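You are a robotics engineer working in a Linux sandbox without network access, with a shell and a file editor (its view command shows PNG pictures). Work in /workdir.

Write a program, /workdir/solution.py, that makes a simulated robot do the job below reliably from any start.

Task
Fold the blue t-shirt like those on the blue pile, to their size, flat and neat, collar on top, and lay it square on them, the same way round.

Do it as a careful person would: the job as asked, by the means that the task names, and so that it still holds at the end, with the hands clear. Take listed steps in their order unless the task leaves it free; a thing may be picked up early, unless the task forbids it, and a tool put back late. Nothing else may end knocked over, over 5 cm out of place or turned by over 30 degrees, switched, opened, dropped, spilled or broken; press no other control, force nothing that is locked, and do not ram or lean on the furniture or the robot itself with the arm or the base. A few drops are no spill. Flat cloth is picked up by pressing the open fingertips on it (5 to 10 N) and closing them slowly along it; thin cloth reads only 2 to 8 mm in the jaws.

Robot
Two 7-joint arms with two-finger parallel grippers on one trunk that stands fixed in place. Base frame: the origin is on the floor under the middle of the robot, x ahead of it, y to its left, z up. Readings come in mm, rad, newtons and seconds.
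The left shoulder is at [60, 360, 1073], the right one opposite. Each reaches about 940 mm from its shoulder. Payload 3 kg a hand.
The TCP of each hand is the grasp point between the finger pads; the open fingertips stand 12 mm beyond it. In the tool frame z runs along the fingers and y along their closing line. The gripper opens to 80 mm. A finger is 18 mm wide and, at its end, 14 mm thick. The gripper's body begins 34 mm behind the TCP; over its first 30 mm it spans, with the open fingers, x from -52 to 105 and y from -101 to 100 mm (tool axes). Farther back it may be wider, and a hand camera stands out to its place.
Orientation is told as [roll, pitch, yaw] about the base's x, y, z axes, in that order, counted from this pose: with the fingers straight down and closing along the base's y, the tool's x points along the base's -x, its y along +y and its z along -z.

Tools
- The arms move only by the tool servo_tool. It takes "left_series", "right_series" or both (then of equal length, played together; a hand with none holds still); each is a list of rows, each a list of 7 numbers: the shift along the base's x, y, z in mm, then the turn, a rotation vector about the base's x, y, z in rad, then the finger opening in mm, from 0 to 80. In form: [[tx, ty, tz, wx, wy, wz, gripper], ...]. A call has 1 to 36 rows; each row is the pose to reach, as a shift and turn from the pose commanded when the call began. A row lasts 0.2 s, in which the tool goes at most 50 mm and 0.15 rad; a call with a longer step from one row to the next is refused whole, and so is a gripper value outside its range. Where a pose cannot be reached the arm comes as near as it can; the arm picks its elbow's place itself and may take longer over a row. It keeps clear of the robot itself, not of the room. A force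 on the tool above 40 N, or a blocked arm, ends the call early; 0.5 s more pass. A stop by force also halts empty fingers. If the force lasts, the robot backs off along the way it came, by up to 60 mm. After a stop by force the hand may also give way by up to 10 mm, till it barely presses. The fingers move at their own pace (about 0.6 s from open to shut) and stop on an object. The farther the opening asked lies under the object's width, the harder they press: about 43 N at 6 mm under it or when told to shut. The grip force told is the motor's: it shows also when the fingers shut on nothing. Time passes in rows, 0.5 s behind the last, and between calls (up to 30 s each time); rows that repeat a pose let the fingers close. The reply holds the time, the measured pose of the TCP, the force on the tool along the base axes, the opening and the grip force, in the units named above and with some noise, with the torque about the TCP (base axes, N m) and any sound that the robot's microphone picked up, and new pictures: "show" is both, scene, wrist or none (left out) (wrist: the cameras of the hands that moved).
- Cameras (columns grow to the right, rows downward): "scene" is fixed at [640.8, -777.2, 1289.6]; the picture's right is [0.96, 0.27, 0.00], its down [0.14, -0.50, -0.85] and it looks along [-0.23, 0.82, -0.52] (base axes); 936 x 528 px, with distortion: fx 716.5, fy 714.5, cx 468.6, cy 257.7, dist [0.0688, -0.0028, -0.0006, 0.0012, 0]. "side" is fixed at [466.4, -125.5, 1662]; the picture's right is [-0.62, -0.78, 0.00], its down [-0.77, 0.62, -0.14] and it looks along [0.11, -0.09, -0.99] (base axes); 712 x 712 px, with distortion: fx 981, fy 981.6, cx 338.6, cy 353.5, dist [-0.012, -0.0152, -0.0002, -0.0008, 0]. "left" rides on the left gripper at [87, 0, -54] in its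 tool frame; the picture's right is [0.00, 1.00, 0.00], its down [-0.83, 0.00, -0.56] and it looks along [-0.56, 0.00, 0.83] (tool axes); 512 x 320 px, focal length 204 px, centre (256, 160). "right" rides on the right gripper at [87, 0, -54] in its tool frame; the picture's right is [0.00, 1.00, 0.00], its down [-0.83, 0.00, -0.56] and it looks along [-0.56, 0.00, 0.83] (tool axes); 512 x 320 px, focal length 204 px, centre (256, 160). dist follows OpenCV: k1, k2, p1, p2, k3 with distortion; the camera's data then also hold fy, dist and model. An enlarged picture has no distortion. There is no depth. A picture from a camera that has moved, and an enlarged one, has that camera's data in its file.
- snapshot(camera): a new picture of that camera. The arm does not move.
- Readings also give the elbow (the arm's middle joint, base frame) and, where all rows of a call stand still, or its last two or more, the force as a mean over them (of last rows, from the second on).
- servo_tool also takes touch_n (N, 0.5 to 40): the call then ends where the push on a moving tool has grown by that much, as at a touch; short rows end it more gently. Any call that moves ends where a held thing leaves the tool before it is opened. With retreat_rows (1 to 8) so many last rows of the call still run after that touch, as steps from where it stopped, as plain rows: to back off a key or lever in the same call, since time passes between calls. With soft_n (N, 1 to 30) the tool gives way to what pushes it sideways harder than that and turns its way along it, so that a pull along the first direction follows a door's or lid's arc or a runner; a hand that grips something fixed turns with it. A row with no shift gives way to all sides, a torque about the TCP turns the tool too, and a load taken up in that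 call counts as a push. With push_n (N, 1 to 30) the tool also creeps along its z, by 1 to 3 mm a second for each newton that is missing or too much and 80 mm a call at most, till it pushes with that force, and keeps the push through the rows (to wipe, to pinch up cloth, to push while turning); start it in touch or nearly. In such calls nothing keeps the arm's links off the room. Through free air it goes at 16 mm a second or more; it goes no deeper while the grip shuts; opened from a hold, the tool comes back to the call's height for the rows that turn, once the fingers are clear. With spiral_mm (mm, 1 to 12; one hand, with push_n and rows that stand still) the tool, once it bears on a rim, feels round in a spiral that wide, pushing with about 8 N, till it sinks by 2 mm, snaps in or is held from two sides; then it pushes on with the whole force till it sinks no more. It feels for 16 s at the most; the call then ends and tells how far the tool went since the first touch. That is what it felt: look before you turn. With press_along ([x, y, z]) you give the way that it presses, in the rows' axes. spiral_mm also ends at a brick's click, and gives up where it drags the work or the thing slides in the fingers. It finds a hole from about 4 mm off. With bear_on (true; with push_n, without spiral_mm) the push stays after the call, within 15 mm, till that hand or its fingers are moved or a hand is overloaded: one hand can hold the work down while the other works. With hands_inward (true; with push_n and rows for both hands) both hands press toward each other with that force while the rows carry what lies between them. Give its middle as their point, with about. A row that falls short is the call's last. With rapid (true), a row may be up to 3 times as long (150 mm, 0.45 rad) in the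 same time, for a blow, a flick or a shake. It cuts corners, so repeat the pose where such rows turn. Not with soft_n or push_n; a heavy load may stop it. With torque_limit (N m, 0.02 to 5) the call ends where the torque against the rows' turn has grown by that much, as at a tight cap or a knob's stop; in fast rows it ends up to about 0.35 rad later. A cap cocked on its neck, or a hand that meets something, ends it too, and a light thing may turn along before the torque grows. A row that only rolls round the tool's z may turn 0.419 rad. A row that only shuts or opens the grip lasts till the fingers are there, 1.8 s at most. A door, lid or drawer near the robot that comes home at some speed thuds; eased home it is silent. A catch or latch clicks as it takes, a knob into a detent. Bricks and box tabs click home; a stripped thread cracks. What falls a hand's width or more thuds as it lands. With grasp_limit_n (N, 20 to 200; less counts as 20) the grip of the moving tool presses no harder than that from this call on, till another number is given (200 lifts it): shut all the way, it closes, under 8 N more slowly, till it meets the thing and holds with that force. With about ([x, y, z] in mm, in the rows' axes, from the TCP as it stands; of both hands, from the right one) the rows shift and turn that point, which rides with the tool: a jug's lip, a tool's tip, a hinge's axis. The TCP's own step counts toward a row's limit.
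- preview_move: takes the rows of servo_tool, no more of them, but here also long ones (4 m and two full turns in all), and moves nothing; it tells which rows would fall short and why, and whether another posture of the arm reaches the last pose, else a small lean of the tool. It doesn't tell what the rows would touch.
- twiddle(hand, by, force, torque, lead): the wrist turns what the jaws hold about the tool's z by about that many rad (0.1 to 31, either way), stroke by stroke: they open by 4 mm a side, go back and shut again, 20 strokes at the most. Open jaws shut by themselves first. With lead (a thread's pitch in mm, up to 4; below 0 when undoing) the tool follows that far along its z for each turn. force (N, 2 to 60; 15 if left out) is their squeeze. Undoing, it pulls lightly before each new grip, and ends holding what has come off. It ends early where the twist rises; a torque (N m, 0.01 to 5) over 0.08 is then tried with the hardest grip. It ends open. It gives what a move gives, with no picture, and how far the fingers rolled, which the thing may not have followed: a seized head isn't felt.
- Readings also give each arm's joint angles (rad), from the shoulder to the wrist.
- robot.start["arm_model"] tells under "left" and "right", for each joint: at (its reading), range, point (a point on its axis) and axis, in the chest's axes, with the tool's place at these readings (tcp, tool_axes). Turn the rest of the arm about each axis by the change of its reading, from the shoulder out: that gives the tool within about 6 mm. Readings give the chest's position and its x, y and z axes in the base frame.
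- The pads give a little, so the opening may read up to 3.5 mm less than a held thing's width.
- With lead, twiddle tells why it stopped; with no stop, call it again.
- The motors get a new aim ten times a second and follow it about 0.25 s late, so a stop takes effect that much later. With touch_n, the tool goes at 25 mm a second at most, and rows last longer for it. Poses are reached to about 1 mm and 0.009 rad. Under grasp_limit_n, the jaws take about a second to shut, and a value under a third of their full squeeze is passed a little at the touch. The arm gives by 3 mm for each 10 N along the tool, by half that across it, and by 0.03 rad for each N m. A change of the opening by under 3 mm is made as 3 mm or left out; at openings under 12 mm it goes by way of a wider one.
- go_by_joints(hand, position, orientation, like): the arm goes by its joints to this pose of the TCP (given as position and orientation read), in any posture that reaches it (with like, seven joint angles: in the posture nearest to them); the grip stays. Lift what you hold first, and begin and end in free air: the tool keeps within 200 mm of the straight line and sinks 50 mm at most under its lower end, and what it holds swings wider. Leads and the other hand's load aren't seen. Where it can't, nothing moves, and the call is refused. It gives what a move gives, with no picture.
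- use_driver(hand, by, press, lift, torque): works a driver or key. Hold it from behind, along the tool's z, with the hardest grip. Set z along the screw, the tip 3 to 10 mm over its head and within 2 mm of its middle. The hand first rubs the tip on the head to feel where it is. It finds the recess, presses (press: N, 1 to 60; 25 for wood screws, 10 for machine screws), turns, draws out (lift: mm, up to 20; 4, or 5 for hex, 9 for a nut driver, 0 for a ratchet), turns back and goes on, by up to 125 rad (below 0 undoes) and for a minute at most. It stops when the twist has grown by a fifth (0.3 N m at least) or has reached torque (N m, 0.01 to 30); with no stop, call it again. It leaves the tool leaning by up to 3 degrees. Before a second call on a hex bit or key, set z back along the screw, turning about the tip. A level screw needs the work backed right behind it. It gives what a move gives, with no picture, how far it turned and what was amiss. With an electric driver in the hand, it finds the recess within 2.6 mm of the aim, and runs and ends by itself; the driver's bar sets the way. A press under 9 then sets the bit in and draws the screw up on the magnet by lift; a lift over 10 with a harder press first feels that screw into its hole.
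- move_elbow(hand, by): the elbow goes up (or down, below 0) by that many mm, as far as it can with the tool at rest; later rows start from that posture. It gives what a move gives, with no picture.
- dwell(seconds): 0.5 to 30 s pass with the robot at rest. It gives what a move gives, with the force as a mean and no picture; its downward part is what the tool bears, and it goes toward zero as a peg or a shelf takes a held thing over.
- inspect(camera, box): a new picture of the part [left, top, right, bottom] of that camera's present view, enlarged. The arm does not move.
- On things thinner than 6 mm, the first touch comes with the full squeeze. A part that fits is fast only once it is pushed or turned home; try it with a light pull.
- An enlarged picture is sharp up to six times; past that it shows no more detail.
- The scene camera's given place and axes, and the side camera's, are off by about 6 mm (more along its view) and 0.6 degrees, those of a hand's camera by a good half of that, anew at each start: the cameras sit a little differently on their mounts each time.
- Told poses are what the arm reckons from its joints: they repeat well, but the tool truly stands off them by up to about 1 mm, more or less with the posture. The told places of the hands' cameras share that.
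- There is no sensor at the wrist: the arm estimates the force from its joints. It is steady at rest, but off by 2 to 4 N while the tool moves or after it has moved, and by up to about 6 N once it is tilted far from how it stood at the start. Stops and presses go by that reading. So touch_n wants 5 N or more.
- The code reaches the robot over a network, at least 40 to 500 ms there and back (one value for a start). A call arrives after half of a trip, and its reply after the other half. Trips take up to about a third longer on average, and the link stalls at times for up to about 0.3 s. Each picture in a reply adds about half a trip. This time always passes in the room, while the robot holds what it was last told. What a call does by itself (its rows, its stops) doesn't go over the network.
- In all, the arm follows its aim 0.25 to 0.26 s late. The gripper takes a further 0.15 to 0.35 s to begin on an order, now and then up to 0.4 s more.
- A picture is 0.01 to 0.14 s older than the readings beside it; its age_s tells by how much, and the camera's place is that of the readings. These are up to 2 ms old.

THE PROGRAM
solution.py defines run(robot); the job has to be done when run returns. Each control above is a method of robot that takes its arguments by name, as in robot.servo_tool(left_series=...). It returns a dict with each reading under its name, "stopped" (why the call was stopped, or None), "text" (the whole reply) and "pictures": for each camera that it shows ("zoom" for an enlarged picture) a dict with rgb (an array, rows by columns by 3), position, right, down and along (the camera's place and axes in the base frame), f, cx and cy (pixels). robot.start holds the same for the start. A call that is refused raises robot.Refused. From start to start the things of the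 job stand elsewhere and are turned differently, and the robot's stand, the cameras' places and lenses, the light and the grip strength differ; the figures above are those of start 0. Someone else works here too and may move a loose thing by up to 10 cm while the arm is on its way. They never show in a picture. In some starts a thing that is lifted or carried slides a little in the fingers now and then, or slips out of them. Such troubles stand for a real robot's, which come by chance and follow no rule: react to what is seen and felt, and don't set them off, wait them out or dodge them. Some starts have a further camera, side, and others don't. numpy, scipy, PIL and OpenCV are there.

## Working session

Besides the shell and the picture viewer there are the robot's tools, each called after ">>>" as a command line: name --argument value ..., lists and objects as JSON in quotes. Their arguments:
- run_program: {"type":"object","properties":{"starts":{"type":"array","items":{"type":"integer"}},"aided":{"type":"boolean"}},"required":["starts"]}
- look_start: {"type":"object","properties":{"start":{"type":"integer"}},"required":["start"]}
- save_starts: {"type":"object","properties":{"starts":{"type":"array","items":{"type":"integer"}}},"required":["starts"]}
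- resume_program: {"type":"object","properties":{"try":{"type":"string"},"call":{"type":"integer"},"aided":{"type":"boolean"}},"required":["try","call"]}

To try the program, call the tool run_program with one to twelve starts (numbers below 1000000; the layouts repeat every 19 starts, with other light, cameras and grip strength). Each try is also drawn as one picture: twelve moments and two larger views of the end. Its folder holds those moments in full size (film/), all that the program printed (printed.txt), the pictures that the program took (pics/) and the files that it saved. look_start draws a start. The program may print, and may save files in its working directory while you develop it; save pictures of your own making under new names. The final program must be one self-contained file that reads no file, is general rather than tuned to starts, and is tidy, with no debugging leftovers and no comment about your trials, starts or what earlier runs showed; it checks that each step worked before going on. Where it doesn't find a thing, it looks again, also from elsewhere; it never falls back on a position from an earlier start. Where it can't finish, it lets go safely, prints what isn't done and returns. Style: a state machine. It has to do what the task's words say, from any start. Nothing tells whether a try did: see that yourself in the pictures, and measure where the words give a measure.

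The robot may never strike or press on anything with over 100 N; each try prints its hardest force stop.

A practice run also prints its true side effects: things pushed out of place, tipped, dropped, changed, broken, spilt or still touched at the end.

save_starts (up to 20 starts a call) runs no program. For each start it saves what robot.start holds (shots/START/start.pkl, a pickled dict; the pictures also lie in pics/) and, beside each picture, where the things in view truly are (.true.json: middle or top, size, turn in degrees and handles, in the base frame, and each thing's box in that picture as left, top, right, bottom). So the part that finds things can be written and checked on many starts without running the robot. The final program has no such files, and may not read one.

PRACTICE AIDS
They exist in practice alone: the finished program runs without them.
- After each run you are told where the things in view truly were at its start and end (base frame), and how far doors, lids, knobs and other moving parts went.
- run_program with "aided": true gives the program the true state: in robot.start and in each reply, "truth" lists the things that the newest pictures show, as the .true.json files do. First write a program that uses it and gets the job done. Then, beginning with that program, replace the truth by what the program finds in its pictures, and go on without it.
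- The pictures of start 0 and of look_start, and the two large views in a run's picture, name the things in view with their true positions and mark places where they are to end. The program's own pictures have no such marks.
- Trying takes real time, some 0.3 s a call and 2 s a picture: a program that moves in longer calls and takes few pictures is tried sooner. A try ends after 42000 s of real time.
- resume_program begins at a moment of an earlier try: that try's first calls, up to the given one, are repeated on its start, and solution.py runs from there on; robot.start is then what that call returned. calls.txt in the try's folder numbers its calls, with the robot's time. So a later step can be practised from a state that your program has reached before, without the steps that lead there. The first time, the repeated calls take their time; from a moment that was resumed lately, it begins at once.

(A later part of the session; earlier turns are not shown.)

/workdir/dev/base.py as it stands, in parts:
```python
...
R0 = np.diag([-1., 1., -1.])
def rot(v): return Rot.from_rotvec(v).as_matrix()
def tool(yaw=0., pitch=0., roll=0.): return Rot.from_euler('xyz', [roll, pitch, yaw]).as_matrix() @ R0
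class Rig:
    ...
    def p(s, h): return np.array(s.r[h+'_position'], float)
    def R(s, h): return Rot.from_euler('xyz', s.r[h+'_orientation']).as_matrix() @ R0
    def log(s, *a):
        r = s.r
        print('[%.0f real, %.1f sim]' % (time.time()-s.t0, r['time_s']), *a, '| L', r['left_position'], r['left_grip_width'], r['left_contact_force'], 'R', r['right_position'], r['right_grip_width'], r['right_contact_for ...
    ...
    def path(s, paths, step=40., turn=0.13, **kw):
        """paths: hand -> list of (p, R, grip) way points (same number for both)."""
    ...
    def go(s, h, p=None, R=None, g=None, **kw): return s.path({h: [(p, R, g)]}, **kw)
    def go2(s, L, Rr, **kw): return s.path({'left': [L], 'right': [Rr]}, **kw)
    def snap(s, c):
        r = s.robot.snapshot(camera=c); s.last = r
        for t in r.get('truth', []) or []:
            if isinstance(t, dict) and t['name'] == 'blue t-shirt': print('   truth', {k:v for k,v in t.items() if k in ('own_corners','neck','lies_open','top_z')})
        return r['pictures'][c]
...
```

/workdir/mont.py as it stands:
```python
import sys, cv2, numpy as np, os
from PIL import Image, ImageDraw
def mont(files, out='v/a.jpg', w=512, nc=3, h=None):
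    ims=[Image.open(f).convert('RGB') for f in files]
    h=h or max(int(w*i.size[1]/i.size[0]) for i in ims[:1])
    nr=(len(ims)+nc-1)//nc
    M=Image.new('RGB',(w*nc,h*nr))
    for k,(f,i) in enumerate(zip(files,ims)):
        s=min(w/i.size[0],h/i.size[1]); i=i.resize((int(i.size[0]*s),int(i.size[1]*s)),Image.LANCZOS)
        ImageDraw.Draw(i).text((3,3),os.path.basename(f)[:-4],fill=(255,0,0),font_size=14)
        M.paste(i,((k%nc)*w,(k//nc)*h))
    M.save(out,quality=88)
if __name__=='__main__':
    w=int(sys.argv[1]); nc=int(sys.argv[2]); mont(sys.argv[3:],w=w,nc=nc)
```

View /workdir/v/a.jpg

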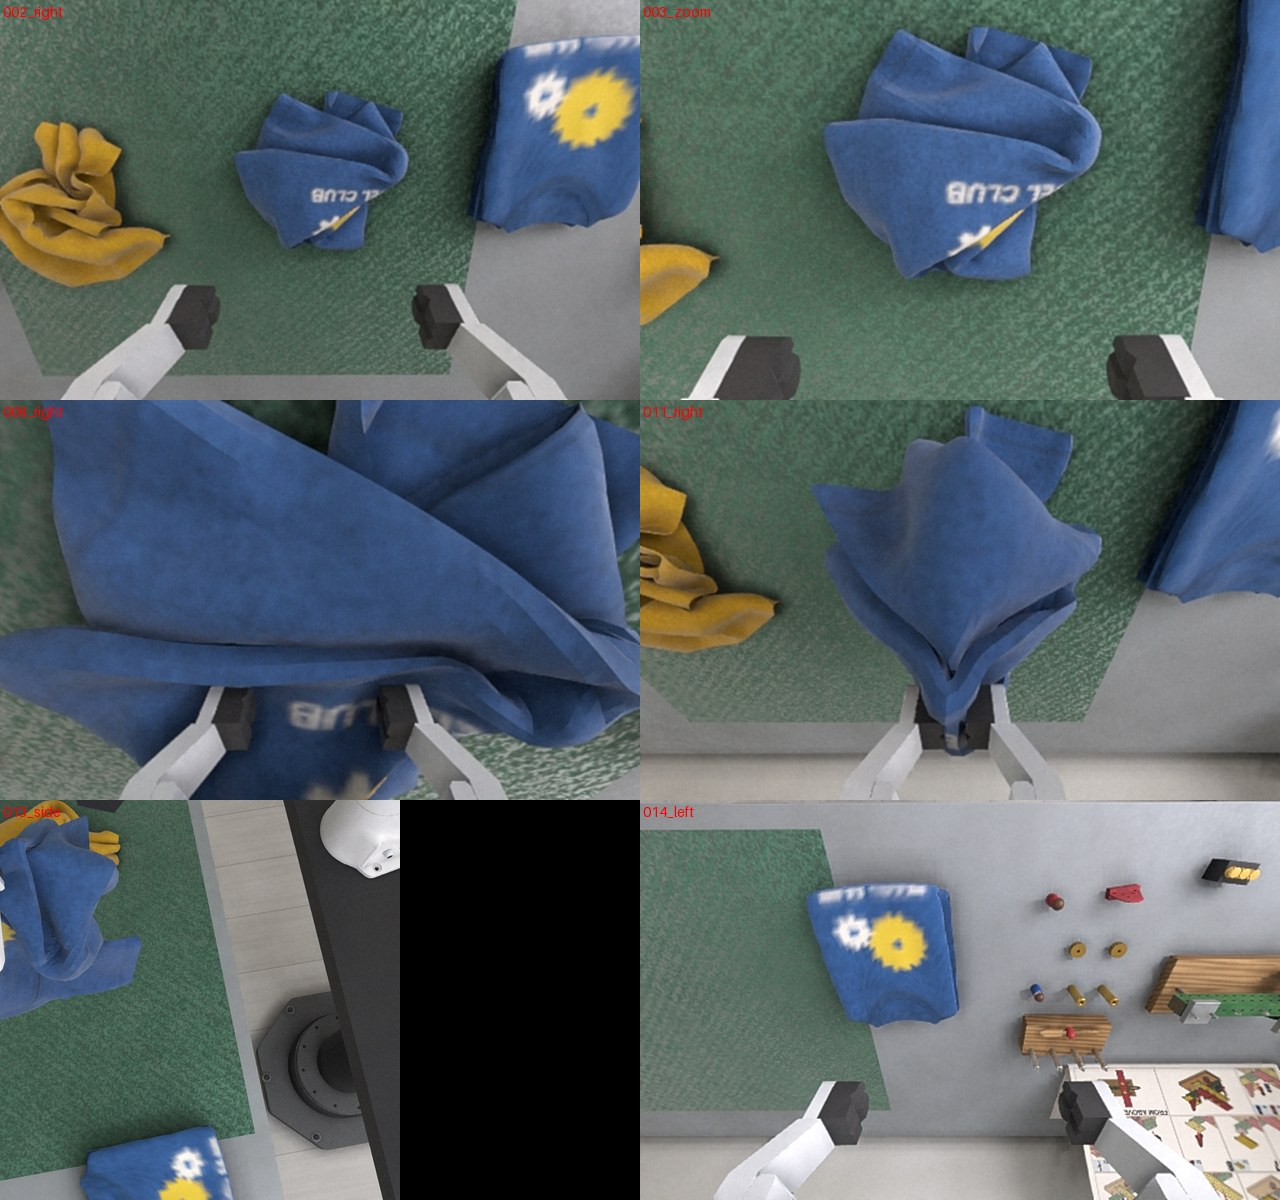

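```bash
cd /workdir; cat >> dev/base.py <<'E'
def aim(az, el, spin=0.):
    """fingers along azimuth az, el rad below the horizon; camera underneath (spin 0)."""
    return rot([0,0,az]) @ rot([0,-(np.pi/2-el),0]) @ R0 @ rot([0,0,spin])
def shirt(g, c='scene'):
    for c in ('scene','side','left','right'):
        r = g.robot.snapshot(camera=c)
        for t in r['truth']:
            if t['name']=='blue t-shirt':
                print('   truth', {k:v for k,v in t.items() if k in ('own_corners','neck','lies_open','top_z')})
                return np.array(t['own_corners']+[t['neck']])
E
cat > dev/e2.py <<'E'
def run(robot):
    g = Rig(robot); g.grip['right']=0
    C=shirt(g); c=C[3]
    az=-0.8; d=np.array([np.cos(az),np.sin(az),0])
    g.go('left',c-d*300+[0,0,100],aim(az,0.5),60); g.log('look'); g.snap('left')
    C=shirt(g); c=C[3]
    g.path({'left':[(c-d*90+[0,0,15],aim(az,0.1),60)]},show='both'); g.log('pre')
    g.path({'left':[(c+d*5+[0,0,15],None,60),(None,None,60),(None,None,0),(None,None,0)]},show='both'); g.log('grasp')
    g.path({'right':[(None,None,60),(g.p('right')+[0,-200,0],None,80)]},show='both'); g.log('release')
    g.go2(([520,-50,1480],aim(az,0.3),0),([330,-450,1150],aim(0.9,0.5),80),show='both'); g.log('raise')
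    shirt(g)
    robot.dwell(seconds=1); shirt(g); g.snap('right')
E
cat dev/base.py dev/e2.py > solution.py
```

```text
(no output)
```

>>> resume_program --try "003_start8" --call 12 --aided true

```text
start 8: the program ran to its end; ended at 35 s after 12 calls; force stops 0; side effects: none; picture: runs/004_start8/film.png
truly, at the start (base frame, mm): blue t-shirt middle [568.0, -89.0, 762.0], its own corners (two of the hem, then the upper outer ends) [[525.0, -124.0, 743.0], [571.0, -83.0, 742.0], [616.0, -141.0, 741.0], [497.0, 11.0, 742.0]], the middle of its top edge [604.0, -44.0, 742.0], 22% lying open; folded blue t-shirt middle [525.0, 198.0, 771.0], turned -86.0 degrees; folded blue t-shirt middle [537.0, 204.0, 750.0], turned -89.0 degrees; wing strut middle [690.0, 425.0, 792.0], turned -90.0 degrees; blue pilot middle [578.0, 422.0, 758.0], turned -90.0 degrees; wing strut middle [690.0, 463.0, 792.0], turned -90.0 degrees; yellow cloth middle [606.0, -417.0, 761.0], its own corners [[540.0, -356.0, 741.0], [494.0, -418.0, 761.0], [712.0, -494.0, 743.0], [651.0, -305.0, 743.0]], 24% lying open; wooden propeller middle [644.0, 482.0, 768.0], turned -90.0 degrees; wing strut middle [690.0, 501.0, 792.0], turned -90.0 degrees; strut block middle [668.0, 482.0, 755.0], turned -90.0 degrees; brass sleeve middle [578.0, 482.0, 762.0], turned -90.0 degrees; red pilot middle [438.0, 422.0, 758.0], turned -90.0 degrees; wing thumb nut middle [508.0, 472.0, 746.0], turned -90.0 degrees; wing strut middle [690.0, 539.0, 792.0], turned -90.0 degrees; brass sleeve middle [578.0, 532.0, 762.0], turned -90.0 degrees
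truly, at the end (base frame, mm): blue t-shirt middle [571.0, -99.0, 758.0], its own corners (two of the hem, then the upper outer ends) [[499.0, -84.0, 755.0], [527.0, -113.0, 741.0], [639.0, -227.0, 741.0], [487.0, -22.0, 741.0]], the middle of its top edge [613.0, -73.0, 742.0], 26% lying open
   truth {'top_z': 1314.0, 'own_corners': [[551.0, -89.0, 1202.0], [573.0, -97.0, 1156.0], [608.0, -147.0, 1109.0], [513.0, -71.0, 1012.0]], 'lies_open': 0.14, 'neck': [607.0, -83.0, 1106.0]}
[22 real, 22.1 sim] look | L [349.1, 190.3, 1094.6] 67.1 [-2.3, -4.1, -0.4] R [568.1, -89.6, 1299.8] 8.3 [0.8, 1.9, -0.8] 
   truth {'top_z': 1314.0, 'own_corners': [[550.0, -88.0, 1203.0], [572.0, -95.0, 1157.0], [608.0, -147.0, 1109.0], [512.0, -69.0, 1013.0]], 'lies_open': 0.14, 'neck': [606.0, -82.0, 1106.0]}
   truth {'top_z': 1314.0, 'own_corners': [[550.0, -89.0, 1203.0], [573.0, -96.0, 1157.0], [606.0, -145.0, 1109.0], [512.0, -68.0, 1013.0]], 'lies_open': 0.14, 'neck': [606.0, -83.0, 1106.0]}
[43 real, 24.9 sim] pre | L [433.7, 29.0, 1037.8] 60.1 [-5.0, -3.6, -1.3] R [567.8, -89.1, 1299.8] 8.3 [0.5, 2.0, -2.3] 
[52 real, 26.2 sim] grasp | L [455.5, 5.4, 1033.9] 60.1 [-4.3, -4.0, -0.7] R [568.0, -89.3, 1299.9] 8.3 [0.5, 2.1, -1.4] 
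[68 real, 28.8 sim] release | L [455.3, 5.6, 1033.9] 60.1 [-4.4, -3.7, -1.8] R [567.4, -288.5, 1300.1] 80.1 [2.0, 2.5, -0.4] 
[70 real, 32.2 sim] raise | L [519.1, -49.7, 1481.1] 0.0 [-3.9, -3.5, -1.2] R [329.8, -450.3, 1149.3] 80.1 [1.8, 2.6, -0.4] 
   truth {'top_z': 797.0, 'own_corners': [[499.0, -84.0, 755.0], [527.0, -113.0, 741.0], [639.0, -227.0, 741.0], [487.0, -22.0, 741.0]], 'lies_open': 0.26, 'neck': [613.0, -73.0, 742.0]}
   truth {'top_z': 797.0, 'own_corners': [[499.0, -84.0, 755.0], [527.0, -113.0, 741.0], [639.0, -227.0, 741.0], [487.0, -22.0, 741.0]], 'lies_open': 0.26, 'neck': [613.0, -73.0, 742.0]}
   truth {'top_z': 797.0, 'own_corners': [[499.0, -84.0, 755.0], [527.0, -113.0, 741.0], [639.0, -227.0, 741.0], [487.0, -22.0, 741.0]], 'lies_open': 0.26, 'neck': [613.0, -73.0, 742.0]}
```

```bash
cd /workdir; cat runs/004_start8/calls.txt | tail -22 | tr '\n' ';'; cut -c1-400 runs/004_start8/printed.txt | grep -v truth
```

```text
3 3.2 s inspect;4 3.4 s inspect;5 6.0 s servo_tool;6 9.4 s servo_tool;7 9.6 s snapshot;8 13.6 s servo_tool;9 15.6 s servo_tool;10 18.3 s servo_tool;11 18.6 s snapshot;12 18.9 s snapshot;13 19.1 s snapshot;14 22.1 s servo_tool;15 22.3 s snapshot;16 22.5 s snapshot;17 24.9 s servo_tool;18 26.2 s servo_tool;19 28.8 s servo_tool;20 32.2 s servo_tool;21 32.6 s snapshot;22 34.4 s dwell;23 34.5 s snapshot;24 34.8 s snapshot;[22 real, 22.1 sim] look | L [349.1, 190.3, 1094.6] 67.1 [-2.3, -4.1, -0.4] R [568.1, -89.6, 1299.8] 8.3 [0.8, 1.9, -0.8] 
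[43 real, 24.9 sim] pre | L [433.7, 29.0, 1037.8] 60.1 [-5.0, -3.6, -1.3] R [567.8, -89.1, 1299.8] 8.3 [0.5, 2.0, -2.3] 
[52 real, 26.2 sim] grasp | L [455.5, 5.4, 1033.9] 60.1 [-4.3, -4.0, -0.7] R [568.0, -89.3, 1299.9] 8.3 [0.5, 2.1, -1.4] 
[68 real, 28.8 sim] release | L [455.3, 5.6, 1033.9] 60.1 [-4.4, -3.7, -1.8] R [567.4, -288.5, 1300.1] 80.1 [2.0, 2.5, -0.4] 
[70 real, 32.2 sim] raise | L [519.1, -49.7, 1481.1] 0.0 [-3.9, -3.5, -1.2] R [329.8, -450.3, 1149.3] 80.1 [1.8, 2.6, -0.4] 
```

View /workdir/runs/004_start8/film.png

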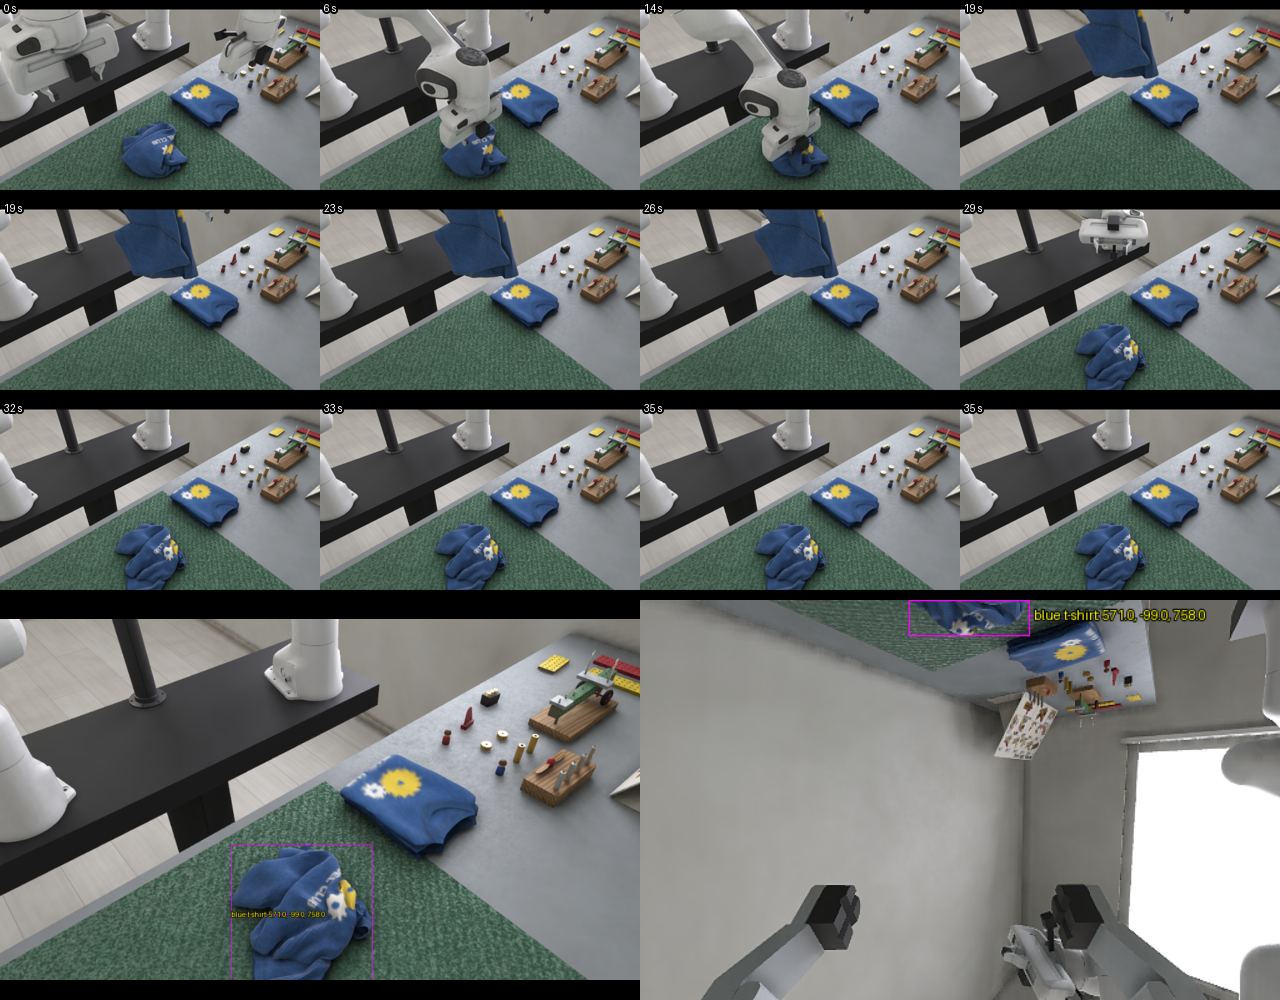

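```bash
cd /workdir; ls runs/004_start8/pics | grep png | tr '\n' ' '; P=runs/004_start8/pics; python3 mont.py 640 2 $(ls $P/*left.png | tail -6 | head -4) $(ls $P/*scene.png | tail -1) $(ls $P/*scene.png | head -3 | tail -1)
```

```text
016_left.png 017_scene.png 019_left.png 020_scene.png 021_left.png 021_scene.png 022_left.png 022_scene.png 023_right.png 023_scene.png 024_left.png 024_right.png 024_scene.png 025_scene.png 027_scene.png 028_right.png 
```

View /workdir/v/a.jpg

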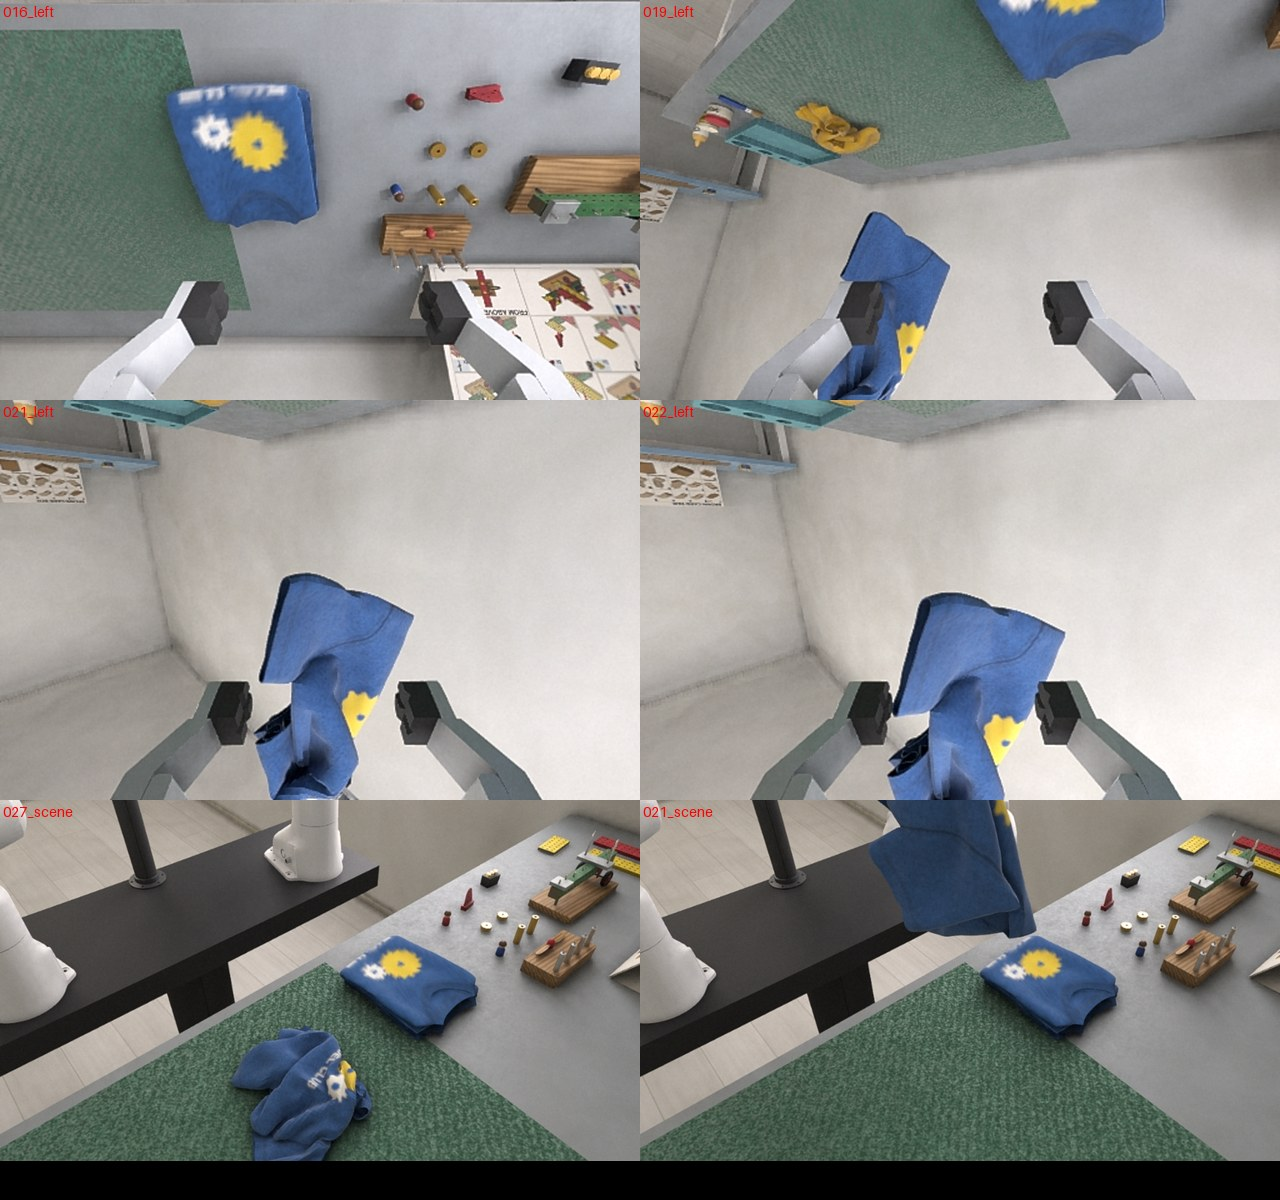

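```bash
cd /workdir; cat > dev/e3.py <<'E'
def run(robot):
    g = Rig(robot)
    print(time.time())
    def t(msg):
        g.log(msg, g.r['left_joint angles'], g.r['left_elbow']); print('     ', [l for l in g.r['text'].split('\n') if not l.startswith(('left_','right_','chest','time_s'))])
    g.go2(([450,300,1050],tool(),80),([568,-89,1300],tool(),80)); t('a')
    c=np.array([512,-68,1013.])
    az=-0.8; d=np.array([np.cos(az),np.sin(az),0])
    g.go('left',c-d*300+[0,0,100],aim(az,0.5),60); t('look')
    g.path({'left':[(c-d*90+[0,0,15],aim(az,0.1),60)]}); t('pre')
    g.path({'left':[(c+d*5+[0,0,15],None,60),(None,None,60),(None,None,0),(None,None,0)]}); t('grasp')
    g.go2(([450,300,1050],tool(),80),([400,-400,1100],tool(),80)); t('a')
    for el in (1.57,1.3,1.05,0.8):
        for x in (650,700,750,800,850):
            p=np.array([x,-100,900.]); az=np.arctan2(p[1]-360,p[0]-60)
            r=robot.preview_move(left_series=[[*(p-g.p('left')),*Rot.from_matrix(aim(az,el)@g.R('left').T).as_rotvec(),80]])
            print(el,x,[l for l in r['text'].split('\n') if not l.startswith(('left_','right_','chest','time_s'))])
    print(r.keys())
    g.go('right',[568,-200,900],tool(),80)
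    for i in range(5): g.go('right',[568,-200,800],tool(),80); g.go('right',[568,-100,800],tool(),80)
    g.log('end')
    print(time.time())
E
cat dev/base.py dev/e3.py > solution.py
```

```text
(no output)
```

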